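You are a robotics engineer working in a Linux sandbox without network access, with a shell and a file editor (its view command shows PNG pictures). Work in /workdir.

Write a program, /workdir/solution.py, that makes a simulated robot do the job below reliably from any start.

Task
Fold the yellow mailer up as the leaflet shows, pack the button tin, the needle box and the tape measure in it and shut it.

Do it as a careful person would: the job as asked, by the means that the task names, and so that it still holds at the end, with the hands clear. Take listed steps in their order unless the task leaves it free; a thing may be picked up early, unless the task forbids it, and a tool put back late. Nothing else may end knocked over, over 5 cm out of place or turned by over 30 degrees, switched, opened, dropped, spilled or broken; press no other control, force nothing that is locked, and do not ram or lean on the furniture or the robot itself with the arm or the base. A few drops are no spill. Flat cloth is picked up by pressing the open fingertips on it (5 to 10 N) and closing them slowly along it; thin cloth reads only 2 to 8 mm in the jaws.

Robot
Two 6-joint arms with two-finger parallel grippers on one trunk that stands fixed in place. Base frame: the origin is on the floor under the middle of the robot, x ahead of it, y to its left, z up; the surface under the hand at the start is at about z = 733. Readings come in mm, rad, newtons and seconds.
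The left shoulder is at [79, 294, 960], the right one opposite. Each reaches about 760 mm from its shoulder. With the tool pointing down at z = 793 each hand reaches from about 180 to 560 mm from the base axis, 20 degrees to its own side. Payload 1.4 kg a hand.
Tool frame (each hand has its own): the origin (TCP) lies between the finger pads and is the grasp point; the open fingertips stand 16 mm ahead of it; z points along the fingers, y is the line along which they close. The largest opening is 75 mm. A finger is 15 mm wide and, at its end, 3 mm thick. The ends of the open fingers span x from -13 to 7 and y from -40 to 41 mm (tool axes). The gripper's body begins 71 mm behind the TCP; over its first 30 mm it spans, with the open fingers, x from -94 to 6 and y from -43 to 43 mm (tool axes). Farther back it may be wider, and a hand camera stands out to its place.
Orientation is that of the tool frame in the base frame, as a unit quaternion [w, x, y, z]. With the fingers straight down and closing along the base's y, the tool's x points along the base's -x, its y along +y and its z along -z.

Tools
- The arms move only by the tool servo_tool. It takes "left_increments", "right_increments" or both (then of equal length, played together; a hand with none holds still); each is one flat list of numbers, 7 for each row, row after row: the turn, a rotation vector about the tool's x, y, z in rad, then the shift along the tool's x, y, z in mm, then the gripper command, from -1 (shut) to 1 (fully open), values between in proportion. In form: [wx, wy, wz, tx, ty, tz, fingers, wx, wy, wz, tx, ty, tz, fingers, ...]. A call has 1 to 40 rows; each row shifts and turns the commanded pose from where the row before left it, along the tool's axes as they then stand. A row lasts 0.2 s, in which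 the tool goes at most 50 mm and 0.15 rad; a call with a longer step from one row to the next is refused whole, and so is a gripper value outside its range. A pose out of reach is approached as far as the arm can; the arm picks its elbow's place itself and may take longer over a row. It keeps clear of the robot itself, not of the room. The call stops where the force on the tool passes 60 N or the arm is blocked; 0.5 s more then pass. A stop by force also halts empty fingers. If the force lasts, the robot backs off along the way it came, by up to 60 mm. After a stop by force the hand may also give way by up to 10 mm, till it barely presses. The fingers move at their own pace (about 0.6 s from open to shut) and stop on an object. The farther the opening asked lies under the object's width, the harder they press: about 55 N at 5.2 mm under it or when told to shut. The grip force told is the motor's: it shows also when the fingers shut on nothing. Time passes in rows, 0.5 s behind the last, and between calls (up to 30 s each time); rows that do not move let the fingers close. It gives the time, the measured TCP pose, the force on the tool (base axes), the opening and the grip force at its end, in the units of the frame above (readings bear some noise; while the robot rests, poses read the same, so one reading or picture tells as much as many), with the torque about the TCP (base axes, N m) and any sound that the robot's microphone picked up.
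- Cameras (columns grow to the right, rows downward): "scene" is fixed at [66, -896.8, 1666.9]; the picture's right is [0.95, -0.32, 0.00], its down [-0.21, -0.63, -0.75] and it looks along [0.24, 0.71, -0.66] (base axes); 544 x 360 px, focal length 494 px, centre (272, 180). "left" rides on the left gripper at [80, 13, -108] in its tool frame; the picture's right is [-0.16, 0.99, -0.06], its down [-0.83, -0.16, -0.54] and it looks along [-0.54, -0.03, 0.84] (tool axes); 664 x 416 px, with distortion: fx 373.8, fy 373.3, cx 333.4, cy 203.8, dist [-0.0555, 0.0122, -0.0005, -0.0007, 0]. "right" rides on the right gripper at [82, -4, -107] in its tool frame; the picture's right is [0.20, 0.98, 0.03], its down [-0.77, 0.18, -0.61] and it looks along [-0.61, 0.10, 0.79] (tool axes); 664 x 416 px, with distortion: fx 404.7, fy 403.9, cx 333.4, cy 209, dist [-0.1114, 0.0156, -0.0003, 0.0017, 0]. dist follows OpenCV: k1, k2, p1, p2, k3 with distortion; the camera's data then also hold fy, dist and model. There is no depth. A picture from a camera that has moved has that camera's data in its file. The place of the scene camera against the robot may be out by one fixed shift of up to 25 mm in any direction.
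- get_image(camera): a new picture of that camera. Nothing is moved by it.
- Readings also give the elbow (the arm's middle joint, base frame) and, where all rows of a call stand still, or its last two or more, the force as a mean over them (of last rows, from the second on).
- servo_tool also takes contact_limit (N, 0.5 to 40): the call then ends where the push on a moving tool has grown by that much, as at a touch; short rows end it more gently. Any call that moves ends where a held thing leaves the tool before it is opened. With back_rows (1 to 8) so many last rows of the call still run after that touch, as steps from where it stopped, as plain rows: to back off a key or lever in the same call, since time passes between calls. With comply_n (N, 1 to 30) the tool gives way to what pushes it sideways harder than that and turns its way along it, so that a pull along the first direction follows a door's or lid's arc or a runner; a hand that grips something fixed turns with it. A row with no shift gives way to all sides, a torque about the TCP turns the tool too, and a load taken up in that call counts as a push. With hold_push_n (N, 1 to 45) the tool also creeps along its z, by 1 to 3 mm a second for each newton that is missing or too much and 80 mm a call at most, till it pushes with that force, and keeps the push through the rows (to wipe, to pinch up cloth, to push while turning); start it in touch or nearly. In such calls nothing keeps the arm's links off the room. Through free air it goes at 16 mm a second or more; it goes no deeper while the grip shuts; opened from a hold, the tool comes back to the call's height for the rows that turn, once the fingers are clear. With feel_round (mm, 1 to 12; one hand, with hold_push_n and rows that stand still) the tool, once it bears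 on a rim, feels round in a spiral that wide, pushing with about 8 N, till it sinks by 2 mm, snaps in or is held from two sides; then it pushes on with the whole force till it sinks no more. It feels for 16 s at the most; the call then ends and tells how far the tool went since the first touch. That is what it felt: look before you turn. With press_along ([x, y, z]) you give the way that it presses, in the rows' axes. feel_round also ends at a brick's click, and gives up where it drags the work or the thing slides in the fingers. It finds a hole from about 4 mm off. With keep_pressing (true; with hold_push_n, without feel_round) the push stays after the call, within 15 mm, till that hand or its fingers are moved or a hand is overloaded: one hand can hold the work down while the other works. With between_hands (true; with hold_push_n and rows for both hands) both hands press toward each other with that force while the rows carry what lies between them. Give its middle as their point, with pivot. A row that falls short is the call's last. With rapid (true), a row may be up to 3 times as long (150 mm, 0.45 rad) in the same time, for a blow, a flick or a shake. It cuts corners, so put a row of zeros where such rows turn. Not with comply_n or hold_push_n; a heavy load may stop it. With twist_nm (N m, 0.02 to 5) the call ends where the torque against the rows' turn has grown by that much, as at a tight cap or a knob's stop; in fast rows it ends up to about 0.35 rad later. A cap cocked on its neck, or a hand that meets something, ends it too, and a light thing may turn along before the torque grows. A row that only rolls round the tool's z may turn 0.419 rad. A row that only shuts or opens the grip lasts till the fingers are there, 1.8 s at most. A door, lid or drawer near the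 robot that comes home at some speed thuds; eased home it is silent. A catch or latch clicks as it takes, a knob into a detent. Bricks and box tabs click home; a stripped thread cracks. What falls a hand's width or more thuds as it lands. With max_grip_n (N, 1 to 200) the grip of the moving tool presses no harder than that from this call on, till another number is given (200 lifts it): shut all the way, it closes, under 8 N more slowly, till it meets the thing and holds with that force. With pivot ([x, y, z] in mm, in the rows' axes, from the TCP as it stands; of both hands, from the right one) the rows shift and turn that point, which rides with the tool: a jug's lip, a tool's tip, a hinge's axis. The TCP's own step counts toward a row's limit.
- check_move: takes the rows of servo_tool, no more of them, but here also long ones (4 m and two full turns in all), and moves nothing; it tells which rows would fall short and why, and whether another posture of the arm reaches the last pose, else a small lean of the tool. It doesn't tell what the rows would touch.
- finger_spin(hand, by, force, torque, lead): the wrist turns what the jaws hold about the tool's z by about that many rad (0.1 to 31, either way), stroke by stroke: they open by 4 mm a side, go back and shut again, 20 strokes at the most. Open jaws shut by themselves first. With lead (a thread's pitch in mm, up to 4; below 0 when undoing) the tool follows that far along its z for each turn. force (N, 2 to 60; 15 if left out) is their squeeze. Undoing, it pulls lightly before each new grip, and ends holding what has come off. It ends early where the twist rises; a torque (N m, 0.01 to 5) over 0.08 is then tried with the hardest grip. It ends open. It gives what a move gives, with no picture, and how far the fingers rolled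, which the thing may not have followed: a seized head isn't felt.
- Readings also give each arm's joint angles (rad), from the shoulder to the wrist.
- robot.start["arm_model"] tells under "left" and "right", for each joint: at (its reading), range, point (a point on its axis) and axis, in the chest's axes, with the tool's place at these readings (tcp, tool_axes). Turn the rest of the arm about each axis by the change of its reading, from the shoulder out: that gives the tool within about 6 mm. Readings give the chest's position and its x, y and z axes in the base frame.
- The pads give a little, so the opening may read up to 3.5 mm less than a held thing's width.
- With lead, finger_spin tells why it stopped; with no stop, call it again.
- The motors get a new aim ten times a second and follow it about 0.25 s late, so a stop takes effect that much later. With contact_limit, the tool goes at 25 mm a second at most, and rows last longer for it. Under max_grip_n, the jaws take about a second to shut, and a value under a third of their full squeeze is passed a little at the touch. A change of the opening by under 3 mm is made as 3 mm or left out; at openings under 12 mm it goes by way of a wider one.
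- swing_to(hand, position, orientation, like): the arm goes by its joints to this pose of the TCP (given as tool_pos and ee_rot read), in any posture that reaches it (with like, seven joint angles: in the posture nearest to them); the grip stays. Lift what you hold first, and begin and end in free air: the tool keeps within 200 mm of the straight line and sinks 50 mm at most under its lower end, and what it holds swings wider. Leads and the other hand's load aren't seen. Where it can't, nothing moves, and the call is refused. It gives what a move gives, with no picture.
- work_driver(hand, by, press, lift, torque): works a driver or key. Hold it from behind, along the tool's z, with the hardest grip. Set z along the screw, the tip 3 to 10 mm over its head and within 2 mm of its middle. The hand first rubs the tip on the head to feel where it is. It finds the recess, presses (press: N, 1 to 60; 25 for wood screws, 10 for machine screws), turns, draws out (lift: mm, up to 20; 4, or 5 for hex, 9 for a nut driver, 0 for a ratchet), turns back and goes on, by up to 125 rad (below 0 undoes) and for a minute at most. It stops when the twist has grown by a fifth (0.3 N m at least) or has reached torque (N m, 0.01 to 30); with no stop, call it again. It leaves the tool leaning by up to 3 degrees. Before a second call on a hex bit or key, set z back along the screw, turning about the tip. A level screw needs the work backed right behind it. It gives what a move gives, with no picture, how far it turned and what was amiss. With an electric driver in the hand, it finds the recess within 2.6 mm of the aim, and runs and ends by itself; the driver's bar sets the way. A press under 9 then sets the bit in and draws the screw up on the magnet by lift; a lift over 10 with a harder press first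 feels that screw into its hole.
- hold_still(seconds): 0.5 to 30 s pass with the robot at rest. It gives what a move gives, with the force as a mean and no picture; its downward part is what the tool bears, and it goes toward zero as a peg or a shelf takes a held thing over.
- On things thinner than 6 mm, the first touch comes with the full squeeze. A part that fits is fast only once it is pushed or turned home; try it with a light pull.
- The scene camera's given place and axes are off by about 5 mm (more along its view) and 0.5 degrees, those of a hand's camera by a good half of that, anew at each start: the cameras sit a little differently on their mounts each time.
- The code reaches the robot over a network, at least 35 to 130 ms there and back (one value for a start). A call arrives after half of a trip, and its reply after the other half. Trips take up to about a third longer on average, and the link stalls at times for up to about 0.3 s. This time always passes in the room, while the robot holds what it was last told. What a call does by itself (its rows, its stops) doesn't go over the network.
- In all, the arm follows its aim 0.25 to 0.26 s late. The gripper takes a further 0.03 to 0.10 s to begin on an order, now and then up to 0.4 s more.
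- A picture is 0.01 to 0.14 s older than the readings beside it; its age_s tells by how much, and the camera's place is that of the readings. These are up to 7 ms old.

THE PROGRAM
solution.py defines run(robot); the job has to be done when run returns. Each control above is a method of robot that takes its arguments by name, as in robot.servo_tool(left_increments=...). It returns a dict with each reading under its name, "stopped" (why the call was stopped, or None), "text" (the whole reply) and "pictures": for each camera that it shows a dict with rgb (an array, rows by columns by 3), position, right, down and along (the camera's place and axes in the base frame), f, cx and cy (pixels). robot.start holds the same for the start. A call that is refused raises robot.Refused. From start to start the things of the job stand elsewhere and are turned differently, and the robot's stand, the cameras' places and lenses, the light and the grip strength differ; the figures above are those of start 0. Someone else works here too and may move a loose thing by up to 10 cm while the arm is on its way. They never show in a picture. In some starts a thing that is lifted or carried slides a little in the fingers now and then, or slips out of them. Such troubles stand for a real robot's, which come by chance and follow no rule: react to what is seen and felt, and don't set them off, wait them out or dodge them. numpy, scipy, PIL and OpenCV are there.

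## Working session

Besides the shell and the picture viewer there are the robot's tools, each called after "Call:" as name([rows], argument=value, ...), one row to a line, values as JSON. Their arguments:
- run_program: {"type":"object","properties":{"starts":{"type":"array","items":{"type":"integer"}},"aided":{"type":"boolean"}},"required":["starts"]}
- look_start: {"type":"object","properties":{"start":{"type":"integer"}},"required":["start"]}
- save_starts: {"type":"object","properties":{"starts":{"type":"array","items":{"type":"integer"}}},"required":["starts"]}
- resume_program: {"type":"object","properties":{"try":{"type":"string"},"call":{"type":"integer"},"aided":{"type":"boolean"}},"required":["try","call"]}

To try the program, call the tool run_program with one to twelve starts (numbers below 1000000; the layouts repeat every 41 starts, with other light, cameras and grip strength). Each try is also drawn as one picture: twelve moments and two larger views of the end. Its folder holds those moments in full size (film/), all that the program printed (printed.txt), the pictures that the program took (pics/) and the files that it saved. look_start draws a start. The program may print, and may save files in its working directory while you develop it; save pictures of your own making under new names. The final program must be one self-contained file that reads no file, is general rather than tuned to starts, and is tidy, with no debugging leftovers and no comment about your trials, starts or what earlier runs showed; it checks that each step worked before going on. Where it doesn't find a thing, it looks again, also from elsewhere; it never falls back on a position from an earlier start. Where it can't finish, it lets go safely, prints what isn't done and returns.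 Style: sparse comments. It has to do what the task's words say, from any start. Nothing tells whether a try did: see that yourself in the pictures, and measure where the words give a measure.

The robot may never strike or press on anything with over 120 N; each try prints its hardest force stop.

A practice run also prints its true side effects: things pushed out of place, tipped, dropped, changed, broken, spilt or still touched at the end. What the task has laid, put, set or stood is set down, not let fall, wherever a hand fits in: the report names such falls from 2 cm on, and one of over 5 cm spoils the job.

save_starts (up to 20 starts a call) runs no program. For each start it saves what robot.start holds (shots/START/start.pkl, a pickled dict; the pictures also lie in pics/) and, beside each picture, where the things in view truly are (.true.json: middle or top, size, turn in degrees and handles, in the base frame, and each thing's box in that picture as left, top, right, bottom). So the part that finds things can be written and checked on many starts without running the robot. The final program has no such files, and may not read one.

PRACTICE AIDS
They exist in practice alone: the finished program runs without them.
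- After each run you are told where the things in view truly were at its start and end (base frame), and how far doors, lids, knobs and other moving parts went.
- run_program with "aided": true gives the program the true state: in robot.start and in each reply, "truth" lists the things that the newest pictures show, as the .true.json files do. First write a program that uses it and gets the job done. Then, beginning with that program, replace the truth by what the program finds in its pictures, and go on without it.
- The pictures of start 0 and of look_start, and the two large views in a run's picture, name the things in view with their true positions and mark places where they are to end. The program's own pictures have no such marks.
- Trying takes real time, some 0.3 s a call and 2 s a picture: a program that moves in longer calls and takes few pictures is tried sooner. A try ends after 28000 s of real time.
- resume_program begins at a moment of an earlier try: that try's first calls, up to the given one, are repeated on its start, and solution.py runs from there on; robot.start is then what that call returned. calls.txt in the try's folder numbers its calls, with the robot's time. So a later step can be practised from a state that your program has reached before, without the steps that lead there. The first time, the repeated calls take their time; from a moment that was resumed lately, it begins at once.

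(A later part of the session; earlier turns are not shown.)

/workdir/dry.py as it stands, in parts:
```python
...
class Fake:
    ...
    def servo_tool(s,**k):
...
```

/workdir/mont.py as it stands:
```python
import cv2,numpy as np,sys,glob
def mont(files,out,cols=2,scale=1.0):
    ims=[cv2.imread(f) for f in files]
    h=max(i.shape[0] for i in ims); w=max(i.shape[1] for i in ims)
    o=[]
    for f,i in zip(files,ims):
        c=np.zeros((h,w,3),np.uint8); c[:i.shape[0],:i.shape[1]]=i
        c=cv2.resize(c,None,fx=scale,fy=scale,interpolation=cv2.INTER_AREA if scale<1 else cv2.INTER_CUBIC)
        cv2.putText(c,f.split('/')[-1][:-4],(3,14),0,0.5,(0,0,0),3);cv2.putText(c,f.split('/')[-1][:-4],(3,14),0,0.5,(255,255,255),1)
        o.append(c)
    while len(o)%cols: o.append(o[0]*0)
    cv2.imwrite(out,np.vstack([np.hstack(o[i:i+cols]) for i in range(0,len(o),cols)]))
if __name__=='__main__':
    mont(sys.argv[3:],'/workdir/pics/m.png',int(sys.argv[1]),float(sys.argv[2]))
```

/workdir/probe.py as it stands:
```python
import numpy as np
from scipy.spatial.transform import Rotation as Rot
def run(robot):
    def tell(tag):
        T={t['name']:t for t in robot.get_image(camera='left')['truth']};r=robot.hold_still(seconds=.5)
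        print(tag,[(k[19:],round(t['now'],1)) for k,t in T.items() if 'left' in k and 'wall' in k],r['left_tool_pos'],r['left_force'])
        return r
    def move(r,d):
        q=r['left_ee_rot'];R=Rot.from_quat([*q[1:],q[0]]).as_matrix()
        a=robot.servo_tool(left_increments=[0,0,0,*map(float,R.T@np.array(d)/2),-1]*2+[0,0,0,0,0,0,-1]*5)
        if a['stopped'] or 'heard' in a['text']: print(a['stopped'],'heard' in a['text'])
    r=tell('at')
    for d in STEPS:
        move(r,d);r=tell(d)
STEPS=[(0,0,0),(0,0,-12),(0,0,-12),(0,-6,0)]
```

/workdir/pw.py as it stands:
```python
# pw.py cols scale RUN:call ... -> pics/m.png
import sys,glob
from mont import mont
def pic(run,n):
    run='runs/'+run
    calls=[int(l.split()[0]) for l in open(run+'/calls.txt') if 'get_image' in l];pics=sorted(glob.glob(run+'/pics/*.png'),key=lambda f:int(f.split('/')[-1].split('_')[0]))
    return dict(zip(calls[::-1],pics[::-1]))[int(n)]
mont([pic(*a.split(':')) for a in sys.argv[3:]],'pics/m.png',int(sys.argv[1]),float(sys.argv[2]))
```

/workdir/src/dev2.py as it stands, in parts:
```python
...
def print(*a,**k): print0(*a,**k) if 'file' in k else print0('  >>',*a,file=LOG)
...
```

View /workdir/runs/168_start120/film.png

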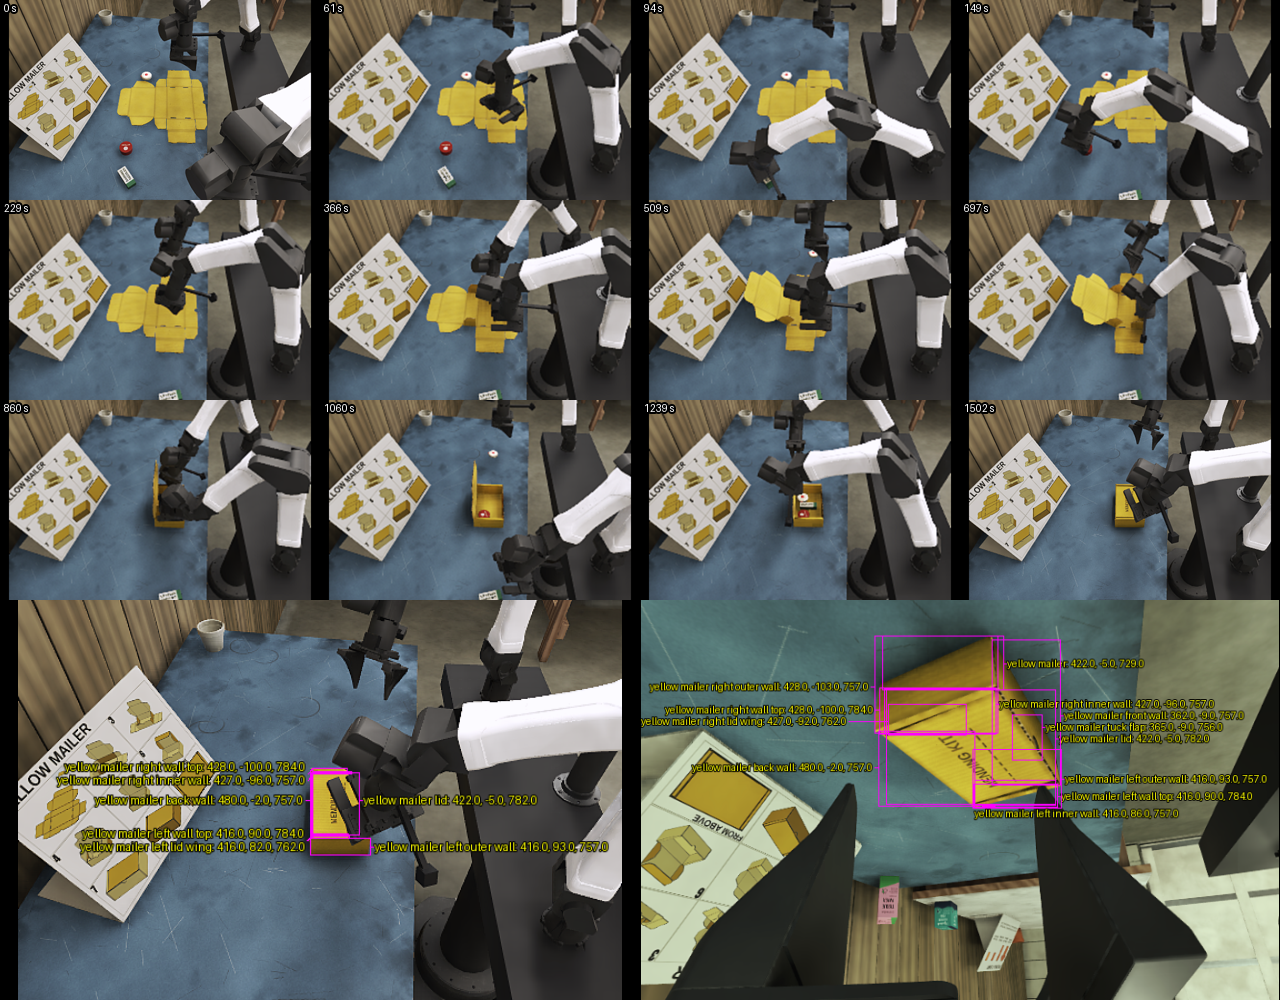

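```bash
cd /workdir && head -c 1500 runs/168_start120/calls.txt; echo; wc -l runs/168_start120/calls.txt; sed -n 1,140p runs/168_start120/calls.txt | cut -c1-150
```

```text
1 3.0 s servo_tool
2 4.1 s hold_still
3 4.2 s get_image
4 4.3 s get_image
5 8.0 s servo_tool
6 9.1 s hold_still
7 9.2 s get_image
8 9.3 s get_image
9 12.0 s servo_tool
10 13.1 s hold_still
11 13.1 s get_image
12 13.3 s get_image
13 18.0 s servo_tool
14 19.1 s hold_still
15 19.1 s get_image
16 19.3 s get_image
17 22.3 s servo_tool
18 23.4 s hold_still
19 23.5 s get_image
20 23.6 s get_image
21 25.5 s servo_tool
22 26.6 s hold_still
23 26.6 s get_image
24 26.8 s get_image
25 28.9 s servo_tool
26 30.0 s hold_still
27 30.1 s get_image
28 30.2 s get_image
29 33.4 s servo_tool
30 34.5 s hold_still
31 34.5 s get_image
32 34.7 s get_image
33 37.0 s servo_tool
34 38.1 s hold_still
35 38.1 s get_image
36 38.3 s get_image
37 41.2 s servo_tool
38 42.3 s hold_still
39 42.4 s get_image
40 42.5 s get_image
41 45.2 s servo_tool
42 46.3 s hold_still
43 46.4 s get_image
44 46.5 s get_image
45 48.8 s servo_tool
46 49.9 s hold_still
47 50.0 s get_image
48 50.1 s get_image
49 60.8 s servo_tool
50 66.3 s servo_tool
51 67.4 s hold_still
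52 67.5 s get_image
53 69.7 s servo_tool
54 70.9 s servo_tool
55 72.3 s servo_tool
56 73.4 s hold_still
57 73.4 s get_image
58 74.7 s servo_tool
59 75.6 s servo_tool
60 76.6 s servo_tool
61 77.4 s servo_tool
62 78.2 s servo_tool
63 79.6 s servo_tool
64 80.8 s servo_tool
65 82.4 s servo_tool
66 83.8 s servo_tool
67 85.2 s servo_tool
68 86.6 s servo_tool
69 88.2 s servo_tool
70 89.5 s servo_tool
71 91.2 s servo_tool
72 92.7 s servo_tool
73 94.3 s servo_tool
74 95.7 s 
957 runs/168_start120/calls.txt
1 3.0 s servo_tool
2 4.1 s hold_still
3 4.2 s get_image
4 4.3 s get_image
5 8.0 s servo_tool
6 9.1 s hold_still
7 9.2 s get_image
8 9.3 s get_image
9 12.0 s servo_tool
10 13.1 s hold_still
11 13.1 s get_image
12 13.3 s get_image
13 18.0 s servo_tool
14 19.1 s hold_still
15 19.1 s get_image
16 19.3 s get_image
17 22.3 s servo_tool
18 23.4 s hold_still
19 23.5 s get_image
20 23.6 s get_image
21 25.5 s servo_tool
22 26.6 s hold_still
23 26.6 s get_image
24 26.8 s get_image
25 28.9 s servo_tool
26 30.0 s hold_still
27 30.1 s get_image
28 30.2 s get_image
29 33.4 s servo_tool
30 34.5 s hold_still
31 34.5 s get_image
32 34.7 s get_image
33 37.0 s servo_tool
34 38.1 s hold_still
35 38.1 s get_image
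36 38.3 s get_image
37 41.2 s servo_tool
38 42.3 s hold_still
39 42.4 s get_image
40 42.5 s get_image
41 45.2 s servo_tool
42 46.3 s hold_still
43 46.4 s get_image
44 46.5 s get_image
45 48.8 s servo_tool
46 49.9 s hold_still
47 50.0 s get_image
48 50.1 s get_image
49 60.8 s servo_tool
50 66.3 s servo_tool
51 67.4 s hold_still
52 67.5 s get_image
53 69.7 s servo_tool
54 70.9 s servo_tool
55 72.3 s servo_tool
56 73.4 s hold_still
57 73.4 s get_image
58 74.7 s servo_tool
59 75.6 s servo_tool
60 76.6 s servo_tool
61 77.4 s servo_tool
62 78.2 s servo_tool
63 79.6 s servo_tool
64 80.8 s servo_tool
65 82.4 s servo_tool
66 83.8 s servo_tool
67 85.2 s servo_tool
68 86.6 s servo_tool
69 88.2 s servo_tool
70 89.5 s servo_tool
71 91.2 s servo_tool
72 92.7 s servo_tool
73 94.3 s servo_tool
74 95.7 s servo_tool
75 97.3 s servo_tool
76 98.9 s servo_tool
77 100.3 s servo_tool
78 101.9 s servo_tool
79 103.5 s servo_tool
80 104.9 s servo_tool
81 106.1 s servo_tool
82 107.5 s servo_tool
83 108.7 s servo_tool
84 109.9 s servo_tool
85 111.1 s servo_tool
86 112.3 s servo_tool
87 114.9 s servo_tool
88 115.9 s servo_tool
89 116.7 s servo_tool
90 117.5 s servo_tool
91 118.7 s servo_tool
92 120.1 s servo_tool
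93 121.5 s servo_tool
94 122.8 s servo_tool
95 124.7 s servo_tool
96 125.7 s hold_still
97 125.8 s get_image
98 127.2 s servo_tool
99 128.2 s servo_tool
100 129.6 s servo_tool
101 132.0 s servo_tool
102 133.1 s hold_still
103 133.2 s get_image
104 135.4 s servo_tool
105 136.3 s servo_tool
106 137.5 s servo_tool
107 138.9 s servo_tool
108 140.0 s hold_still
109 140.1 s get_image
110 141.3 s servo_tool
111 142.1 s servo_tool
112 142.9 s servo_tool
113 143.7 s servo_tool
114 144.5 s servo_tool
115 147.7 s servo_tool
116 149.1 s servo_tool
117 150.3 s servo_tool
118 154.9 s servo_tool
119 155.9 s servo_tool
120 156.8 s servo_tool
121 157.6 s servo_tool
122 158.4 s servo_tool
123 159.6 s servo_tool
124 161.0 s servo_tool
125 162.4 s servo_tool
126 163.8 s servo_tool
127 165.6 s servo_tool
128 166.6 s hold_still
129 166.7 s get_image
130 168.3 s servo_tool
131 170.1 s servo_tool
132 172.3 s servo_tool
133 173.4 s hold_still
134 173.5 s get_image
135 175.7 s servo_tool
136 176.9 s servo_tool
137 178.3 s servo_tool
138 179.4 s hold_still
139 179.4 s get_image
140 180.8 s servo_tool
```

```bash
cd /workdir && cat b.sh; ls src; sed -n 290,420p src/setup.py
```

```text
# b.sh [STOP [TRACE [CAMS]]] dev build; b.sh final
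P="kin cam arm box rig track sight table bench setup walls sides pack lid job"
for k in $P; do [ -f src/$k.py ] && cat src/$k.py; done > solution.py
[ "$1" = final ] || { cat src/dev2.py; echo "LIMIT=${LIMIT:-0};STOP=${1:-99};TRACE='$2'.split();CAMS='${3:-scene}'.split()"; } >> solution.py
python3 -m py_compile solution.py
arm.py
bench.py
box.py
cam.py
dev.py
dev2.py
e1.py
e10.py
e11.py
e12.py
e13.py
e13_full.py
e14.py
e15.py
e2.py
e3.py
e4.py
e5.py
e6.py
e7.py
e8.py
e9.py
job.py
job0.py
kin.py
lid.py
lid_old.py
pack.py
rig.py
rig0.py
setup.py
sides.py
sides_v127.txt
sight.py
table.py
track.py
walls.py
            self.loosen(s, pose.gap)
            self.lift(s)
        raise Trouble('the %s cannot be picked up' % name)

    def level_way(self, s, goal):
        return [pose.moved((goal.p - pose.p) * UP, self.aim(s).gap) for pose in self.rig.detour(HAND[s], goal)]

    def deliver(self, s, name, way, landing):
        """Carries a thing low over the table, then along a way, and sets it down; tells whether it stayed held."""
        self.rig.carried, gap = {HAND[s]: self.at(s).gap}, self.aim(s).gap
        try:
            self.go({s: self.aim(s).moved(36 * UP)}, 70)
            for leg in (self.level_way(s, way[0]), [pose.moved(gap=gap) for pose in way[1:]]):
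                if not self.rig.holds():
                    raise Trouble('it has slipped out')
                self.go({s: leg}, 100)
            self.rig.settle(HAND[s], within=1.5)
            self.go({s: [pose.moved(gap=gap, push=-2 * UP) for pose in landing]}, 30, rest=1)
            return True
        except Trouble as why:
            print('%s: %s' % (name, why))
            self.rig.wait(1)
            if self.rig.holds():
                self.go({s: self.aim(s).moved((landing[0].p - self.aim(s).p) * UP)}, 40, rest=1)
                self.loosen(s, self.at(s).gap + 10)
            return False
        finally:
            self.rig.carried, self.things[name].p = {}, vec(*self.at(s).p[:2], self.box['z'])

    def fetch(self, s, thing):
        """Draws a thing that lies crosswise at arm's length nearer, with the fingertips behind its nearer end."""
        home, along = homeward(s, thing.p), rz(thing.yaw)[:, 0]
        inward = rz(home)[:, 0]
        end = thing.p + np.sign(along @ inward) * (thing.half[0] - thing.half[1]) * along
        for beyond, swing, tilt in ((38, 0, 42), (38, 70, 44), (38, -70, 44), (32, 70, 47), (32, -70, 47)):
            R = stance(home + s * swing, home + 180, tilt)
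            path = [Pose(end + (d - beyond) * inward + 14 * UP, R, 0, inward - 1.2 * UP) for d in range(0, 81, 6)]
            if self.rig.reaches(HAND[s], path[0], path[0].moved(40 * UP), path[-1]) and self.spares_mailer(path[-1]):
                self.push({s: path})
                thing.p = thing.p + 30 * inward
                return
        raise Trouble('the %s is out of reach' % thing.name)

    def put_aside(self, name, sweep):
        """Sets a thing down beside the work place, turned so that it is easy to take again."""
        spots = [vec(x, y * s, self.box['z']) for x in range(260, 560, 20) for y in range(385, 560, 20) for s in HAND]
        spots = [p for p in spots if self.table.depth(p) > 70 and self.table.room(p) > 90
                 and np.linalg.norm(sweep[:, :2] - p[:2], axis=1).min() > 80
                 and all(np.linalg.norm(t.p - p) > (30 if t.name == name else 100) for t in self.things.values())]

        def plan(thing):
            # A long thing is stowed with the hand tilted, which needs room before the shoulder.
            spots.sort(key=lambda p: (p[0] < 400 and not thing.round, np.linalg.norm(p - thing.p) + 2 * abs(p[0] - 400)))
            for s, tilt, pose in self.grasps(thing, (20, 30, 10, 40, 0, -10, -20, -28, 45, 46.5, 48), (0, 12, -12)):
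                ends = [(p, tilt) for p in spots]
                if by_edge(pose):
                    slides = [(110, 35)] if tilt > 45 else [(20, 20), (20, 30), (20, 40), (60, 40), (-30, -10), (-30, -20)]
                    ends = [(thing.p + rz(homeward(s, thing.p)) @ vec(d, 0, 0), tilt) for d, tilt in slides]
                for p, tilt in ends:
                    down = self.grasp_at(Thing(name, p), homeward(s, p), tilt)
                    if self.rig.reaches(HAND[s], down):
                        return s, pose, down, Thing(name, p, homeward(s, p))

        choice = self.pick(name, plan)
        if not choice:
            thing = self.things[name]
            s = 1 if thing.p[1] < 0 else -1
            near, far = (self.grasp_at(thing, homeward(s, thing.p), tilt) for tilt in (40, 52))
            pose = near if self.rig.reaches(HAND[s], hover(near)) else far
            thing = self.things[name] = self.inspect(s, thing, pose) or thing
            return plan(thing) or self.fetch(s, thing)
        s, pose, down, self.things[name] = choice
        if by_edge(pose):
            self.go({s: self.level_way(s, down.moved(3 * UP))}, 50, rest=1)
        else:
            self.deliver(s, name, [down.moved(36 * UP), down.moved(8 * UP)], [down])
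        self.loosen(s, pose.gap)
        self.go({s: [self.aim(s).moved(36 * UP), hover(self.aim(s))]})
        seen = self.sighted(self.things[name], self.views(s))
        if seen:
            self.things[name] = seen
        else:
            self.seek(name)
```

```bash
cd /workdir && cmp solution.py keep/final3.py && echo same; awk '$2>1020 && $2<1170' runs/168_start120/calls.txt | awk '{printf "%s %s %s | ", $1,$2,substr($4,1,4)} END{print ""}'; cat src/dev2.py | head -150
```

```text
same
641 1024.7 serv | 642 1028.3 serv | 643 1029.1 serv | 644 1029.9 serv | 645 1030.7 serv | 646 1031.5 serv | 647 1033.5 serv | 648 1034.9 serv | 649 1036.2 serv | 650 1037.7 serv | 651 1039.7 serv | 652 1040.6 serv | 653 1044.1 serv | 654 1045.1 hold | 655 1045.2 get_ | 656 1045.3 get_ | 657 1048.8 serv | 658 1049.9 hold | 659 1050.0 get_ | 660 1054.3 serv | 661 1055.4 hold | 662 1055.5 get_ | 663 1055.6 get_ | 664 1057.7 serv | 665 1060.3 serv | 666 1061.4 hold | 667 1061.5 get_ | 668 1063.7 serv | 669 1064.9 serv | 670 1066.3 serv | 671 1067.4 hold | 672 1067.5 get_ | 673 1068.7 serv | 674 1069.5 serv | 675 1070.3 serv | 676 1071.1 serv | 677 1072.5 serv | 678 1073.9 serv | 679 1075.1 serv | 680 1076.5 serv | 681 1077.9 serv | 682 1079.1 serv | 683 1080.8 serv | 684 1082.6 serv | 685 1084.0 serv | 686 1085.4 serv | 687 1087.2 serv | 688 1088.6 serv | 689 1090.2 serv | 690 1091.5 serv | 691 1093.1 serv | 692 1094.7 serv | 693 1096.1 serv | 694 1097.7 serv | 695 1099.3 serv | 696 1100.5 serv | 697 1101.7 serv | 698 1103.1 serv | 699 1104.3 serv | 700 1105.7 serv | 701 1107.7 serv | 702 1108.9 serv | 703 1110.3 serv | 704 1111.5 serv | 705 1113.1 serv | 706 1114.5 serv | 707 1115.9 serv | 708 1117.5 serv | 709 1119.1 serv | 710 1120.5 serv | 711 1121.8 serv | 712 1123.4 serv | 713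 1125.0 serv | 714 1126.4 serv | 715 1128.0 serv | 716 1129.6 serv | 717 1131.0 serv | 718 1132.8 serv | 719 1134.4 serv | 720 1135.8 serv | 721 1137.0 serv | 722 1139.4 serv | 723 1143.6 serv | 724 1144.4 serv | 725 1145.2 serv | 726 1146.0 serv | 727 1148.4 serv | 728 1149.8 serv | 729 1151.2 serv | 730 1152.6 serv | 731 1154.6 serv | 732 1155.6 serv | 733 1157.8 serv | 734 1158.9 hold | 735 1159.0 get_ | 736 1159.1 get_ | 737 1162.6 serv | 738 1163.7 hold | 739 1163.8 get_ | 740 1168.1 serv | 741 1169.2 hold | 742 1169.3 get_ | 743 1169.4 get_ | 


import pickle,os,sys,io,traceback,time
np.set_printoptions(precision=1,suppress=True,linewidth=200)
NAME={k:'yellow mailer '+{'front':'front wall','back':'back wall','tuck':'tuck flap'}.get(k,k.replace('outer','outer wall').replace('inner','inner wall').replace('top','wall top').replace('wing','lid wing')) for k in CREASES}
SHORT=lambda k:''.join({'left':'L','right':'R','front':'f','back':'b','ear':'E','outer':'o','inner':'i','top':'t','wing':'W'}.get(w,w) for w in k.split())
I=lambda v:'('+','.join('%d'%round(x) for x in v)+')'
JOB=[]
LOG=open('log.txt','w',1)
def log(*a): print(*a,file=LOG)
class Spy:
    def __init__(s,robot): s.r=robot;s.n=0;s.left=LIMIT;s.start=robot.start;s.Refused=robot.Refused;s.T={};s.told={};s.off=None;s.t=0
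    def __getattr__(s,k):
        def f(**kw):
            s.left-=1;assert s.left!=0,'LIMIT'
            s.n+=1;r=getattr(s.r,k)(**kw);s.t=r.get('t',s.t)
            if k=='servo_tool' and ('calls' in TRACE or 'grips' in TRACE and (34 in JOB[0].rig.carried.values() and len(kw.get('left_increments',kw.get('right_increments')))>7 or sys._getframe(3).f_code.co_name=='grip_lightly' and max(r['left_grasp_force'],r['right_grasp_force'])>.29)):
                for h in HANDS:
                    if h+'_increments' in kw:
                        w=np.reshape(kw[h+'_increments'],(-1,7));log('     c',s.n,'%.1f'%s.t,h[0],len(w),'g%.2f'%w[-1,6],kw.get('max_grip_n',''),'open',r[h+'_opening'],'gf',r[h+'_grasp_force'],I(r[h+'_tool_pos']),'F',I(r[h+'_force']))
            if k=='get_image' and 'heard' in r['text']: log('  ! heard in picture',s.n,r['text'].count('click'))
            if k=='get_image': s.T.update({t['name']:dict(t,n=s.n) for t in r.get('truth') or []})
            else:
                notes=[l for l in r['text'].split('\n') if l and 'stops so far' not in l and not l.startswith(('left_','right_','left joints','right joints','chest','t:','truth'))]
                if notes: log('  !',s.n,str(notes)[:250])
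            return r
        return f
def dump(o,f):
    class P(pickle.Pickler):
        def persistent_id(s,x): return 'robot' if isinstance(x,Spy) else x.__name__ if isinstance(x,type) and globals().get(x.__name__) is x else None
    with open(f,'wb') as h: P(h).dump(o)
def undump(f,spy):
    class U(pickle.Unpickler):
        def persistent_load(s,x): return spy if x=='robot' else globals()[x]
    return U(open(f,'rb')).load()
def tell(j,tag,est=()):
    spy=j.rig.robot;T=spy.T;m=T.get('yellow mailer');o=[]
    for k in CREASES:
        a=T.get(NAME[k],{}).get('now')
        if k in est: o.append('%s=%s~%.0f'%(SHORT(k),'' if a is None or T[NAME[k]].get('n',0)<spy.n-2 else '%.0f'%a,j.box[k]));spy.told[k]=a or 0
        elif a is not None and abs(a-spy.told.get(k,0))>1.9: o.append('%s=%.0f'%(SHORT(k),a));spy.told[k]=a
    for h in HANDS:
        P=[T.get(NAME[h+k],{}) for k in ROLL]
        if all(p.get('n',0)>=spy.n-3 for p in P[1:]) and P[1]['now']+P[2]['now']>150 and tag[0]==' ':
            a=np.radians(np.cumsum([P[0]['now'] if P[0].get('n',0)>=spy.n-3 else 90,P[1]['now'],P[2]['now']]));o.append('%s[%.1f %.1f %.1f]tab%.1f'%(h[0],np.degrees(a[0]),P[1]['now'],P[2]['now'],98.3+np.cos(a)@(55,6.8,56)))
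    b=vec(*(j.box[k] for k in PLACE));tag[0]==' ' or o.append('box'+I(b))
    if m:
        e=b-(*m['centre'][:2],m['yaw']);e[2]=wrap(e[2])
        if tag in('survey','study'): spy.off=e
        tag[0]==' ' and o.append('T'+I([*m['centre'],m['yaw']]));o.append('err'+I(e-(0 if spy.off is None else spy.off))+(' tilt%d'%m['tilt'] if m['tilt'] else ''))
    for s,h in HAND.items():
        e=(j.at(s).p-j.aim(s).p)@rz(j.box['yaw'])
        if np.linalg.norm(e)>7 or j.aim(s).push.any(): o.append('%s e%s P%s g%.0f'%(h[0],I(e),I(j.aim(s).push@rz(j.box['yaw'])),j.at(s).gap)+(' F'+I(j.rig.last[h+'_force']@rz(j.box['yaw'])) if j.aim(s).push[2]<-22 else ''))
    log('%4d %4ds %s:'%(spy.n,spy.t,tag),*o)
def peek(j,tag,*cams):
    if j.rig.robot.T:
        for c in cams or('scene',): j.rig.robot.get_image(camera=c)
        tell(j,tag)
look0,go0,sighted0,bear0=Bench.look,Bench.go,Setup.sighted,Rig.bear
def look(j,sides,ranges={},earlier=[],**k):
    tag=sys._getframe(1).f_code.co_name;before=dict(j.box);views0=j.views;got=list(earlier)
    j.views=lambda *s:got.extend(views0(*s)) or got[-len(s):]
    try: fit=look0(j,sides,ranges,earlier,**k);tag+=' %d %.2f'%(fit.met,fit.share);return fit
    except Trouble: tag+=' FAILED';raise
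    finally:
        del j.views;tell(j,tag,ranges)
        dump(dict(before=before,after=dict(j.box),ranges=ranges,T=j.rig.robot.T,off=j.rig.robot.off,tints=j.sight.tints,views=[dict(n=v.n,hand=v.hand,p=v.p,R=v.R,f=v.f,c=v.c,dist=v.dist,free=np.packbits(v.free>0)) for v in got]),'look%04d.pkl'%j.rig.robot.n)
def go(j,*a,_f=None,**k):
    f=_f
    if '+'+f.f_code.co_name in TRACE:
        ways={s:[w] if isinstance(w,Pose) else list(w) for s,w in a[0].items()}
        for i in range(max(map(len,ways.values()))):
            go0(j,{s:w[min(i,len(w)-1)] for s,w in ways.items()},*a[1:],**k);peek(j,'  %s+%d.%d'%(f.f_code.co_name,f.f_lineno-f.f_code.co_firstlineno,i),*CAMS)
        return
    go0(j,*a,**k)
    if f.f_code.co_name in TRACE: peek(j,'  %s+%d'%(f.f_code.co_name,f.f_lineno-f.f_code.co_firstlineno),*CAMS)
grip0=Bench.grip
def grip(j,*a,**k):
    r=grip0(j,*a,**k)
    if '+'+sys._getframe(1).f_code.co_name in TRACE: peek(j,'  grip %.1f %.1fN'%(r,j.rig.last[HAND[a[0]]+'_grasp_force']),*CAMS)
    return r
Bench.grip=grip
def sighted(j,thing,*a):
    r=sighted0(j,thing,*a);t=j.rig.robot.T.get(thing.name);log('%4d  '%j.rig.robot.n,thing.name,I(thing.p),'seen',r and I([*r.p,r.yaw]),t and 'true'+I([*(t['centre']+j.rig.robot.off*(1,1,0)),t['yaw'],t['tilt']]))
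    v=a[0][0];im=v.rgb[:,:,::-1].copy();U=lambda X:np.round(v.project(np.array(X))[0]).astype('i4');o=(r or thing).outline();P=j.rig.at(v.hand)
    for z in(0,thing.height): cv2.polylines(im,[U(o+z*UP)],True,(0,255,0) if r else (0,0,255))
    for y in(-.5,.5): cv2.polylines(im,[U([P.p+P.R@(x,y*P.gap,z) for x,z in((6,-30),(6,0),(-6,0),(-31,-30))])],False,(0,255,255))
    cv2.imwrite('s%04d.png'%j.rig.robot.n,im);return r
def bear(g,*a,**k):
    r=bear0(g,*a,**k);log('      bear %.1f'%r);return r
Bench.look,Bench.go,Setup.sighted,Rig.bear=look,go,sighted,bear
view0=Sight.view
def view(t,h):
    v=view0(t,h);v.n=t.rig.robot.n;return v
Sight.view=view
play0=Rig.go
def rgo(g,ways,*a,**k):
    play0(g,ways,*a,**k)
    if '+'+sys._getframe(1).f_code.co_name in TRACE: peek(JOB[0],'    '+sys._getframe(1).f_code.co_name,*CAMS)
    if sys._getframe(1).f_code.co_name in TRACE:
        x=''
        if g.robot.T and sys._getframe(1).f_code.co_name=='follow':
            g.nf=getattr(g,'nf',0)+1
            if g.nf%2: return
            h=list(ways)[0];g.robot.get_image(camera='scene');b=JOB[0].box;A=[g.robot.T[NAME[k]]['now'] for k in('lid','tuck')];p,R=spot('tuck',vec(0,228.7,0),*A);m=g.robot.T['yellow mailer']
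            x='L%.0f T%.0f r'%tuple(A)+I((((g.at(h).p-g.at(h).R[:,1]*np.sign(g.at(h).R[0,1])*g.at(h).gap/2-origin(b))@rz(b['yaw'])-p)@R)[1:])+I([*m['centre'][:2],m['yaw'],m['tilt']])
        log('   ',g.robot.n,*['e'+I((g.at(h).p-g.aim[h].p)@rz(-90))+'P'+I(g.aim[h].push@rz(-90)) for h in ways],x)
Rig.go=rgo
print0=print
def print(*a,**k): print0(*a,**k) if 'file' in k else print0('  >>',*a,file=LOG)
def run(robot):
    spy=Spy(robot);start=os.getcwd().split('start')[-1].split('_')[0];done=0;t0=time.time()
    key=lambda r:np.r_[r['left_tool_pos'],r['right_tool_pos'],r['t']]
    if robot.start['t']>0:
        f=min(('/workdir/ck2/'+k for k in os.listdir('/workdir/ck2') if k.split('_')[0]==start),key=lambda k:abs(np.array(k[:-4].split('_')[1:],float)-key(robot.start)).sum())
        if 'last' in TRACE: f=max(('/workdir/ck2/'+k for k in os.listdir('/workdir/ck2') if k.split('_')[0]==start and float(k[:-4].split('_')[-1])<robot.start['t']),key=os.path.getmtime)
        j,done,d=undump(f,spy)
        if 'last' in TRACE:
            g=j.rig;g.last=robot.start;g.sent={h:g.read(h) for h in HANDS}
            for h in HANDS: g.adopt(h,g.last[h+'_opening']);g.resync(h)
            for c in('scene','left','right'): spy.get_image(camera=c)
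            for k,t in j.things.items():
                if k in spy.T: t.p[:2]=(spy.T[k]['centre']+d['off'])[:2];t.yaw=spy.T[k]['yaw']
        spy.__dict__.update(d);j.rig.__dict__.setdefault('adrift',set());j.rig.__dict__.setdefault('chest',166);j.posts=BESIDE_LID if done>15 else OVER_TRAY;log('resumed',f,key(robot.start))
    else: j=Job(spy)
    JOB.append(j)
    try:
        for i,(_,step,*args) in enumerate(j.steps()):
            if i<done: continue
            name=step.__name__;assert j.perform(step,*args)
            spy.T and spy.get_image(camera='scene');j.rig.wait(.5);tell(j,name);log('CK',i,name,*args,'call',spy.n);os.makedirs('/workdir/ck2',exist_ok=True)
            dump((j,i+1,{k:spy.__dict__[k] for k in('n','T','told','off')}),'/workdir/ck2/%s_%s.pkl'%(start,'_'.join('%.1f'%x for x in key(j.rig.last))))
            if i==STOP or done-i-1==STOP: break
    except (Exception,SystemExit) as e: log('LIMIT' if str(e)=='LIMIT' else 'FAILED' if isinstance(e,AssertionError) else traceback.format_exc()[-700:]);peek(j,'end','left','right','scene')
    for h in 2*HANDS if 'sync' in TRACE else (): j.rig.resync(h)
    log('real %ds'%(time.time()-t0))
sync0=Rig.resync
def resync(g,h):
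    a=g.sent[h];sync0(g,h);log('      resync',h,I(g.sent[h][0]-a[0]),I(np.degrees(turn_of(a[1].T@g.sent[h][1]))))
Rig.resync=resync
perform0=Job.perform
def perform(j,step,*a):
    def loud(*a):
        try: step(*a)
        except Trouble: raise
        except Exception as e:
            if str(e)=='LIMIT': raise SystemExit('LIMIT')
            log(traceback.format_exc()[-500:]);raise
    return perform0(j,loud,*a)
Job.perform=perform
```

```bash
cd /workdir && cat src/pack.py; sed -n 1,75p src/bench.py
```

```text
# Where each thing is set down in the tray, and how far it is then slid toward the middle.
LAYOUT = {'button tin': (50, 19, 0), 'needle box': (-8, 2, 0), 'tape measure': (-57, 19, 10)}


class Pack(Sides):
    end = 1

    def stowing(self, thing):
        """How to take a thing so that the hand fits into the tray with it."""
        if self.inside(thing):
            return None
        x, y, slide = LAYOUT[thing.name]
        for s, tilt, pose in self.grasps(thing, (20, 30, 10) if thing.round else (30, 38, 20)):
            if thing.name == next(iter(LAYOUT)):
                self.end = s
            # The hand leans away from the upright lid, which would catch the wrist.
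            axes, z = (rx(18) @ stance(0, 180, 20), 17) if thing.round else (stance(-90, 90, max(tilt, 30)), 9)
            k = s * self.end
            way = [self.pose(s, p, axes) for p in ((230, -15, 48), (165, -15, 48), (140, -12, 90), (k * x, y - 18, 90),
                                                   (k * x, y - 7, 45), (k * x, y, z), (k * (x + slide), y, z))]
            if self.rig.reaches(HAND[s], *way):
                return s, pose, way

    def inside(self, thing):
        return (abs((thing.p - origin(self.box)) @ rz(self.box['yaw']))[:2] < (85, 55)).all()

    def in_tray(self, name, views):
        """Colours are dull in the tray's shade, so this looks for the thing's shape in what is not card."""
        masks = [(view.card == 0) & (view.smooth.max(2) > 30) for view in views]
        seen, share = fit_thing(views, masks, Thing(name, self.things[name].p + 3 * UP, self.box['yaw'] + 90))
        return share > 0.7 and self.inside(seen)

    def pack(self, name):
        for _ in range(5):
            views = self.centre_tray().views
            if np.linalg.norm(self.things[name].p - origin(self.box)) < 200:
                self.go({1: self.pose(1, (45, -18, 100), (0, 180, 5), 75)})
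                if self.in_tray(name, views + self.views(1)):
                    return
                self.park(1)
            choice = self.pick(name, self.stowing)
            if choice:
                s, _, way = choice
                if self.deliver(s, name, way[:-2], way[-2:]):
                    self.loosen(s, self.at(s).gap + 7)
                    self.go({s: [pose.moved(gap=self.aim(s).gap) for pose in way[4:2:-1]]}, 70)
            elif not self.inside(self.things[name]):
                self.put_aside(name, swept(self.box, self.box))
        raise Trouble('the %s is not in the mailer' % name)


HAND = {1: 'right', -1: 'left'}
WORK = 405
OVERVIEW = [((140, -90, 170), (-90, 0, 0), 75), ((260, -40, 300), (-160, 40, 20), 0), ((410, -60, 290), (-180, 130, 20), 0),
            ((420, -190, 290), (-50, 20, 20), 0), ((350, -110, 300), (10, 60, 30), 0), ((230, -20, 300), (0, 100, 10), 75)]
OVER_TRAY = [((170, -88, 150), (-90, 180, 15), 75)]
BESIDE_LID = [((190, -58, 195), (-30, 150, 29), 75), ((190, -58, 122), (-30, 150, 42), 75)]
STUDY = [((120, -50, 120), (0, 100, 38), 75), ((110, -40, 190), (-20, 130, 35), 0), ((120, 40, 200), (-10, 180, 35), 75),
         ((80, 40, 120), (0, 175, 25), 0), ((140, 20, 110), (-45, 0, 0), 75), ((200, 0, 110), (-60, 160, 30), 0),
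         ((70, 60, 100), (-90, 180, 35), 75), ((150, 60, 100), (-90, 180, 10), 0), ((115, -40, 110), (-90, 90, 27), 75),
         ((130, 20, 170), (-110, 75, 30), 0), ((110, -60, 120), (-135, 0, 0), 75), ((130, -20, 130), (-90, 90, 15), 0)]


def wrap(deg):
    return (deg + 180) % 360 - 180


def cs(deg):
    return np.cos(np.radians(deg)), np.sin(np.radians(deg))


def homeward(s, p):
    """The bearing from a place to this side's shoulder."""
    return np.degrees(np.arctan2(-300 * s - p[1], 60 - p[0]))


class Bench:
    """The mailer and the hands about it. A side is 1 for the right hand and -1 for the left. Poses are given for
    the right hand, in the mailer's frame (x to its right, y toward its lid), and mirrored for the left."""

    def __init__(self, robot):
        self.rig = Rig(robot)
        self.sight = Sight(self.rig)
        self.box = dict(x=WORK, y=0, z=730, yaw=-90, **dict.fromkeys(CREASES, 0.0))
        self.table, self.things, self.posts = None, {}, OVER_TRAY

    def way(self, s, *v):
        return rz(self.box['yaw']) @ (vec(s, 1, 1) * v)

    def pose(self, s, p, axes, gap=0, pad=(0, 0, 0), push=(0, 0, 0)):
        """With pad, p is the place of the fingertip that lies on that side."""
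        R = stance(*axes) if isinstance(axes, tuple) else axes
        R = rz(self.box['yaw']) @ (vec(s, 1, 1)[:, None] * R * vec(1, s, 1))
        shift = R[:, 1] * np.sign(R[:, 1] @ self.way(s, *pad)) * gap / 2
        return Pose(origin(self.box) + self.way(s, *p) - shift, R, gap, self.way(s, *push))

    def fixed(self, s, p, axes, gap):
        """A pose about the middle of the work place, wherever the mailer lies."""
        pose, R = self.pose(s, p, axes, gap), rz(-90 - self.box['yaw'])
        return Pose(vec(WORK, 0, self.box['z']) + R @ (pose.p - origin(self.box)), R @ pose.R, gap)

    def swung(self, pose, pivot, R, push=(0, 0, 0)):
        M = rz(self.box['yaw'])
        pivot, R = origin(self.box) + M @ pivot, M @ R @ M.T
        return Pose(pivot + R @ (pose.p - pivot), R @ pose.R, pose.gap, M @ push)

    def aim(self, s):
        return self.rig.aim[HAND[s]]

    def at(self, s):
        return self.rig.at(HAND[s])

    def go(self, ways, speed=120.0, rest=0, **options):
        self.rig.go({HAND[s]: way for s, way in ways.items()}, speed, rest, **options)

    def grip(self, s, gap=0, force=200):
        for _ in range(4):
            before = self.at(s).gap
            self.rig.play({HAND[s]: [self.aim(s).moved(gap=gap)] * 4}, max_grip_n=force)
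            if force > 50 or abs(self.at(s).gap - before) < 0.5:
                break
        return self.at(s).gap

    def grip_lightly(self, s, width, least):
```

```bash
cd /workdir && grep -n "def play" -A45 src/rig.py; grep -n "needle" src/*.py | grep -v "^src/e[0-9]" | head; cat > solution.py <<'E'
import numpy as np
def run(robot):
    s=robot.start
    h='left'
    print('start',s['t'],s['left_opening'],s['left_grasp_force'],s['left_tool_pos'],s['right_opening'])
    n=17 if s['t']<500 else 45
    for i in range(n):
        gap=42.7-0.3*i
        rows=[]
        for more in (4.5,4.5,0): rows+=[0,0,0,0,0,0,(gap+more)/37.5-1]
        r=robot.servo_tool(left_increments=rows,max_grip_n=200)
        print('%.1f:%.1f/%.1f'%(gap,r['left_opening'],r['left_grasp_force']),end=' ')
E
```

```text
147:    def play(self, paths, **options):
148-        gaps = {h: self.aim[h].gap for h in HANDS}
149-        try:
150-            orders = {h: [self.command(h, pose) for pose in path] for h, path in paths.items()}
151-            while all(orders.values()):
152-                orders = self.send(orders, options)
153-        except Trouble:
154-            for h in self.adrift.union(paths):
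155-                self.adopt(h, gaps[h] if h in self.carried or not gaps[h] else self.last[h + '_opening'])
156-            raise
157-
158-    def resync(self, h):
159-        """After a stop the command is known only roughly. It lies midway between the rests reached from two sides."""
160-        self.adrift.discard(h)
161-        q, rests = solve_arm(h, *self.sent[h])[0], []
162-        for swing in (0.025, -0.025):
163-            self.send({h: [Pose(*chain(h, q + k * swing)[2:], self.aim[h].gap) for k in (1, 1, 0.5, 0, 0)]}, {})
164-            rests.append(solve_arm(h, *self.read(h))[0])
165-        self.sent[h], self.lead[h] = chain(h, np.mean(rests, axis=0))[2:], DRAG.copy()
166-
167-    def hear(self, reply):
168-        self.last = reply
169-        self.clicks += reply['text'].count('click')
170-
171-    def picture(self, h):
172-        reply = self.robot.get_image(camera=h)
173-        self.clicks += reply['text'].count('click')
174-        return reply['pictures'][h]
175-
176-    def wait(self, seconds):
177-        self.hear(self.robot.hold_still(seconds=seconds))
178-
179-    def go(self, ways, speed=120.0, rest=0, **options):
180-        """Takes each named hand through its poses, in step with the other."""
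181-        ways = {h: [w] if isinstance(w, Pose) else list(w) for h, w in ways.items()}
182-        paths = {h: [self.aim[h]] for h in ways}
183-        for i in range(max(map(len, ways.values()))):
184-            legs = {h: (paths[h][-1], w[min(i, len(w) - 1)]) for h, w in ways.items()}
185-            n = max(max(np.linalg.norm(b.p - a.p) / (0.2 * speed), np.linalg.norm(turn_of(a.R.T @ b.R)) / 0.125,
186-                        abs(b.gap - a.gap) / 25, np.linalg.norm(b.push - a.push) / 4, 1) for a, b in legs.values())
187-            n = int(np.ceil(n - 1e-6))
188-            for h, (a, b) in legs.items():
189-                paths[h] += [a.toward(b, (k + 1) / n) for k in range(n)]
190-        self.play({h: p[1:] + p[-1:] * rest for h, p in paths.items()}, **options)
191-
192-    def detour(self, h, goal):
src/kin.py:1:"""Folds the yellow mailer, packs the button tin, the needle box and the tape measure in it, and shuts it."""
src/pack.py:4:LAYOUT = {'button tin': (50, 19, 0), 'needle box': (-8, 2, 0), 'tape measure': (-57, 19, 10)}
src/table.py:3:THINGS = {'needle box': (40, 17, 20), 'button tin': (26, 26, 23.5), 'tape measure': (25, 25, 19.5)}
src/table.py:63:        for yaw in range(0, 180, 12 if name == 'needle box' else 180):
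```

Call:
resume_program(try="168_start120", call=62)

```text
start 120: the program ran to its end; ended at 102 s after 17 calls; force stops 0; side effects: none; picture: runs/169_start120/film.png
truly, at the start (base frame, mm): yellow mailer middle [373.0, -48.0, 729.0], turned -87.0 degrees; button tin middle [579.0, 210.0, 740.0], turned 8.0 degrees; yellow mailer inside top [377.0, -48.0, 731.0], turned -87.0 degrees; needle box middle [559.0, 324.0, 737.0], turned -50.0 degrees; tape measure middle [541.0, -204.0, 737.0], turned 99.0 degrees; yellow mailer front wall middle [287.0, -52.0, 729.0], turned to 0.0 degrees (shut 90.0, open 0.0); yellow mailer right front ear middle [293.0, -173.0, 729.0], turned to -0.0 degrees (shut 90.0, open 0.0); yellow mailer right outer wall middle [379.0, -174.0, 729.0], turned to -0.0 degrees (shut 90.0, open 0.0); yellow mailer right wall top middle [380.0, -205.0, 729.0], turned to 0.0 degrees (shut 90.0, open 0.0); yellow mailer back wall middle [460.0, -44.0, 729.0], turned to -0.0 degrees (shut 90.0, open 0.0); yellow mailer right back ear middle [464.0, -165.0, 729.0], turned to 0.0 degrees (shut 90.0, open 0.0); yellow mailer right inner wall middle [381.0, -235.0, 729.0], turned to 0.0 degrees (shut 90.0, open 0.0); yellow mailer left front ear middle [283.0, 69.0, 729.0], turned to -0.0 degrees (shut 90.0, open 0.0); yellow mailer left outer wall middle [368.0, 78.0, 729.0], turned to -0.0 degrees (shut 90.0, open 0.0); yellow mailer left wall top middle [366.0, 108.0, 729.0], turned to 0.0 degrees (shut 90.0, open 0.0); yellow mailer left back ear middle [453.0, 76.0, 729.0], turned to 0.0 degrees (shut 90.0, open 0.0)
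truly, at the end (base frame, mm): yellow mailer middle [373.0, -48.0, 729.0], turned -87.0 degrees; yellow mailer inside top [377.0, -48.0, 731.0], turned -87.0 degrees; needle box middle [559.0, 324.0, 737.0], turned -50.0 degrees; tape measure middle [541.0, -204.0, 737.0], turned 99.0 degrees; yellow mailer right inner wall middle [381.0, -235.0, 729.0], turned to 0.0 degrees (shut 90.0, open 0.0); yellow mailer right wall top middle [380.0, -205.0, 729.0], turned to 0.0 degrees (shut 90.0, open 0.0); yellow mailer left lid wing middle [541.0, 66.0, 729.0], turned to 0.0 degrees (shut 90.0, open 0.0); yellow mailer right front ear middle [293.0, -173.0, 729.0], turned to -0.0 degrees (shut 90.0, open 0.0); yellow mailer right outer wall middle [379.0, -174.0, 729.0], turned to -0.0 degrees (shut 90.0, open 0.0); yellow mailer left inner wall middle [365.0, 139.0, 729.0], turned to 0.0 degrees (shut 90.0, open 0.0); yellow mailer left back ear middle [453.0, 76.0, 729.0], turned to 0.0 degrees (shut 90.0, open 0.0); yellow mailer left wall top middle [366.0, 108.0, 729.0], turned to 0.0 degrees (shut 90.0, open 0.0); yellow mailer right back ear middle [464.0, -165.0, 729.0], turned to 0.0 degrees (shut 90.0, open 0.0); yellow mailer left outer wall middle [368.0, 78.0, 729.0], turned to -0.0 degrees (shut 90.0, open 0.0); yellow mailer right lid wing middle [551.0, -148.0, 729.0], turned to 0.0 degrees (shut 90.0, open 0.0); yellow mailer front wall middle [287.0, -52.0, 729.0], turned to 0.0 degrees (shut 90.0, open 0.0)
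truly, parts that move: yellow mailer front wall turns from 90 (shut) to 0 (open) degrees: 0 at the start, 0 to 0 on the way, 0 at the end; yellow mailer right front ear turns from 90 (shut) to 0 (open) degrees: -0 at the start, -0 to -0 on the way, -0 at the end; yellow mailer right outer wall turns from 90 (shut) to 0 (open) degrees: -0 at the start, -0 to -0 on the way, -0 at the end; yellow mailer right wall top turns from 90 (shut) to 0 (open) degrees: 0 at the start, 0 to 0 on the way, 0 at the end; yellow mailer back wall turns from 90 (shut) to 0 (open) degrees: -0 at the start, -0 to -0 on the way, -0 at the end; yellow mailer right back ear turns from 90 (shut) to 0 (open) degrees: 0 at the start, 0 to 0 on the way, 0 at the end; yellow mailer right inner wall turns from 90 (shut) to 0 (open) degrees: 0 at the start, 0 to 0 on the way, 0 at the end; yellow mailer left front ear turns from 90 (shut) to 0 (open) degrees: -0 at the start, -0 to -0 on the way, -0 at the end
start 78.2 69.6 0.1 [556.9, 329.6, 753.3] 74.8
42.7:42.6/0.1 42.4:42.6/0.0 42.1:41.9/0.1 41.8:41.9/0.1 41.5:41.9/0.1 41.2:40.9/0.1 40.9:40.9/0.1 40.6:40.9/0.1 40.3:39.9/0.0 40.0:39.9/0.1 39.7:39.9/0.0 39.4:38.9/0.1 39.1:38.9/0.1 38.8:38.9/0.0 38.5:38.9/0.0 38.2:37.9/0.2 37.9:37.9/0.1
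```

```bash
cd /workdir && cp solution.py /tmp/probe.py && cp keep/final3.py solution.py
```

```text
(no output)
```

```bash
cd /workdir && sed -i "s/n=17 if s\['t'\]<500 else 45/n=23 if s['t']<500 else 44/" /tmp/probe.py && cp /tmp/probe.py solution.py; ls runs/168_start120/pics | awk -F_ '$1>660 && $1<745' | tr '\n' ' '
```

```text
670_left.json 670_left.png 678_right.json 678_right.png 679_left.json 679_left.png 683_left.json 683_left.png 689_left.json 689_left.png 712_right.json 712_right.png 713_left.json 713_left.png 716_right.json 716_right.png 719_right.json 719_right.png 720_left.json 720_left.png 725_left.json 725_left.png 730_left.json 730_left.png 
```

Call:
resume_program(try="168_start120", call=676)

```text
start 120: the program ran to its end; ended at 1134 s after 44 calls; force stops 0; side effects: mk needles is still touched; picture: runs/170_start120/film.png
truly, at the start (base frame, mm): yellow mailer middle [373.0, -48.0, 729.0], turned -87.0 degrees; button tin middle [579.0, 210.0, 740.0], turned 8.0 degrees; yellow mailer inside top [377.0, -48.0, 731.0], turned -87.0 degrees; needle box middle [559.0, 324.0, 737.0], turned -50.0 degrees; tape measure middle [541.0, -204.0, 737.0], turned 99.0 degrees; yellow mailer front wall middle [287.0, -52.0, 729.0], turned to 0.0 degrees (shut 90.0, open 0.0); yellow mailer right front ear middle [293.0, -173.0, 729.0], turned to -0.0 degrees (shut 90.0, open 0.0); yellow mailer right outer wall middle [379.0, -174.0, 729.0], turned to -0.0 degrees (shut 90.0, open 0.0); yellow mailer right wall top middle [380.0, -205.0, 729.0], turned to 0.0 degrees (shut 90.0, open 0.0); yellow mailer back wall middle [460.0, -44.0, 729.0], turned to -0.0 degrees (shut 90.0, open 0.0); yellow mailer right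 back ear middle [464.0, -165.0, 729.0], turned to 0.0 degrees (shut 90.0, open 0.0); yellow mailer right inner wall middle [381.0, -235.0, 729.0], turned to 0.0 degrees (shut 90.0, open 0.0); yellow mailer left front ear middle [283.0, 69.0, 729.0], turned to -0.0 degrees (shut 90.0, open 0.0); yellow mailer left outer wall middle [368.0, 78.0, 729.0], turned to -0.0 degrees (shut 90.0, open 0.0); yellow mailer left wall top middle [366.0, 108.0, 729.0], turned to 0.0 degrees (shut 90.0, open 0.0); yellow mailer left back ear middle [453.0, 76.0, 729.0], turned to 0.0 degrees (shut 90.0, open 0.0)
truly, at the end (base frame, mm): yellow mailer middle [422.0, -4.0, 729.0], turned -89.0 degrees; button tin middle [441.0, 46.0, 743.0], turned -71.0 degrees; yellow mailer inside top [426.0, -4.0, 731.0], turned -89.0 degrees; needle box middle [403.0, 383.0, 737.0], turned 16.0 degrees; tape measure middle [412.0, -387.0, 737.0], turned 73.0 degrees; yellow mailer left outer wall middle [420.0, 94.0, 757.0], turned to 89.5 degrees (shut 90.0, open 0.0); yellow mailer left wall top middle [420.0, 91.0, 784.0], turned to 94.6 degrees (shut 90.0, open 0.0); yellow mailer left back ear middle [453.0, 91.0, 756.0], turned to 89.5 degrees (shut 90.0, open 0.0); yellow mailer left lid wing middle [482.0, 104.0, 843.0], turned to 0.0 degrees (shut 90.0, open 0.0); yellow mailer right lid wing middle [485.0, -111.0, 843.0], turned to 0.0 degrees (shut 90.0, open 0.0); yellow mailer right wall top middle [423.0, -100.0, 784.0], turned to 93.3 degrees (shut 90.0, open 0.0); yellow mailer right outer wall middle [423.0, -103.0, 757.0], turned to 89.5 degrees (shut 90.0, open 0.0); yellow mailer right inner wall middle [423.0, -96.0, 757.0], turned to 86.0 degrees (shut 90.0, open 0.0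); yellow mailer right back ear middle [456.0, -99.0, 756.0], turned to 89.5 degrees (shut 90.0, open 0.0); yellow mailer front wall middle [362.0, -5.0, 757.0], turned to 89.4 degrees (shut 90.0, open 0.0); yellow mailer back wall middle [481.0, -4.0, 757.0], turned to 89.3 degrees (shut 90.0, open 0.0)
truly, parts that move: yellow mailer front wall turns from 90 (shut) to 0 (open) degrees: 0 at the start, 0 to 146.5 on the way, 89.4 at the end; yellow mailer right front ear turns from 90 (shut) to 0 (open) degrees: -0 at the start, -27.9 to 152.4 on the way, 89.5 at the end; yellow mailer right outer wall turns from 90 (shut) to 0 (open) degrees: -0 at the start, -0 to 90.5 on the way, 89.5 at the end; yellow mailer right wall top turns from 90 (shut) to 0 (open) degrees: 0 at the start, 0 to 99.6 on the way, 93.3 at the end; yellow mailer back wall turns from 90 (shut) to 0 (open) degrees: -0 at the start, -0 to 89.3 on the way, 89.3 at the end; yellow mailer right back ear turns from 90 (shut) to 0 (open) degrees: 0 at the start, 0 to 152.3 on the way, 89.5 at the end; yellow mailer right inner wall turns from 90 (shut) to 0 (open) degrees: 0 at the start, 0 to 99.8 on the way, 86 at the end; yellow mailer left front ear turns from 90 (shut) to 0 (open) degrees: -0 at the start, -0 to -0 on the way, -0 at the end
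start 1071.1 70.0 0.1 [397.7, 384.4, 750.7] 74.5
42.7:43.0/0.0 42.4:42.0/0.1 42.1:42.0/0.1 41.8:42.0/0.1 41.5:41.0/0.1 41.2:41.0/0.1 40.9:41.0/0.0 40.6:41.0/0.1 40.3:40.0/0.0 40.0:40.0/0.1 39.7:40.0/0.0 39.4:39.0/0.0 39.1:39.0/0.0 38.8:39.0/0.0 38.5:38.0/0.0 38.2:38.0/0.0 37.9:38.0/0.2 37.6:38.0/0.0 37.3:37.0/0.0 37.0:37.0/0.0 36.7:37.0/0.1 36.4:36.0/0.0 36.1:36.0/0.1 35.8:36.0/0.1 35.5:35.0/0.1 35.2:35.0/0.1 34.9:35.0/0.1 34.6:35.0/0.1 34.3:34.0/0.0 34.0:34.0/0.0 33.7:34.0/0.0 33.4:33.0/0.0 33.1:33.0/0.1 32.8:33.0/0.1 32.5:32.0/0.1 32.2:32.0/0.1 31.9:32.0/0.1 31.6:32.0/0.1 31.3:31.3/1.9 31.0:30.1/8.7 30.7:31.1/0.4 30.4:30.6/2.7 30.1:30.4/4.4 29.8:30.4/4.8
```

```bash
cd /workdir && cp keep/final3.py solution.py && python3 pw.py 3 0.7 168_start120:52 168_start120:57 168_start120:97 168_start120:667 168_start120:672 168_start120:739 2>&1 | tail -3
```

```text
(no output)
```

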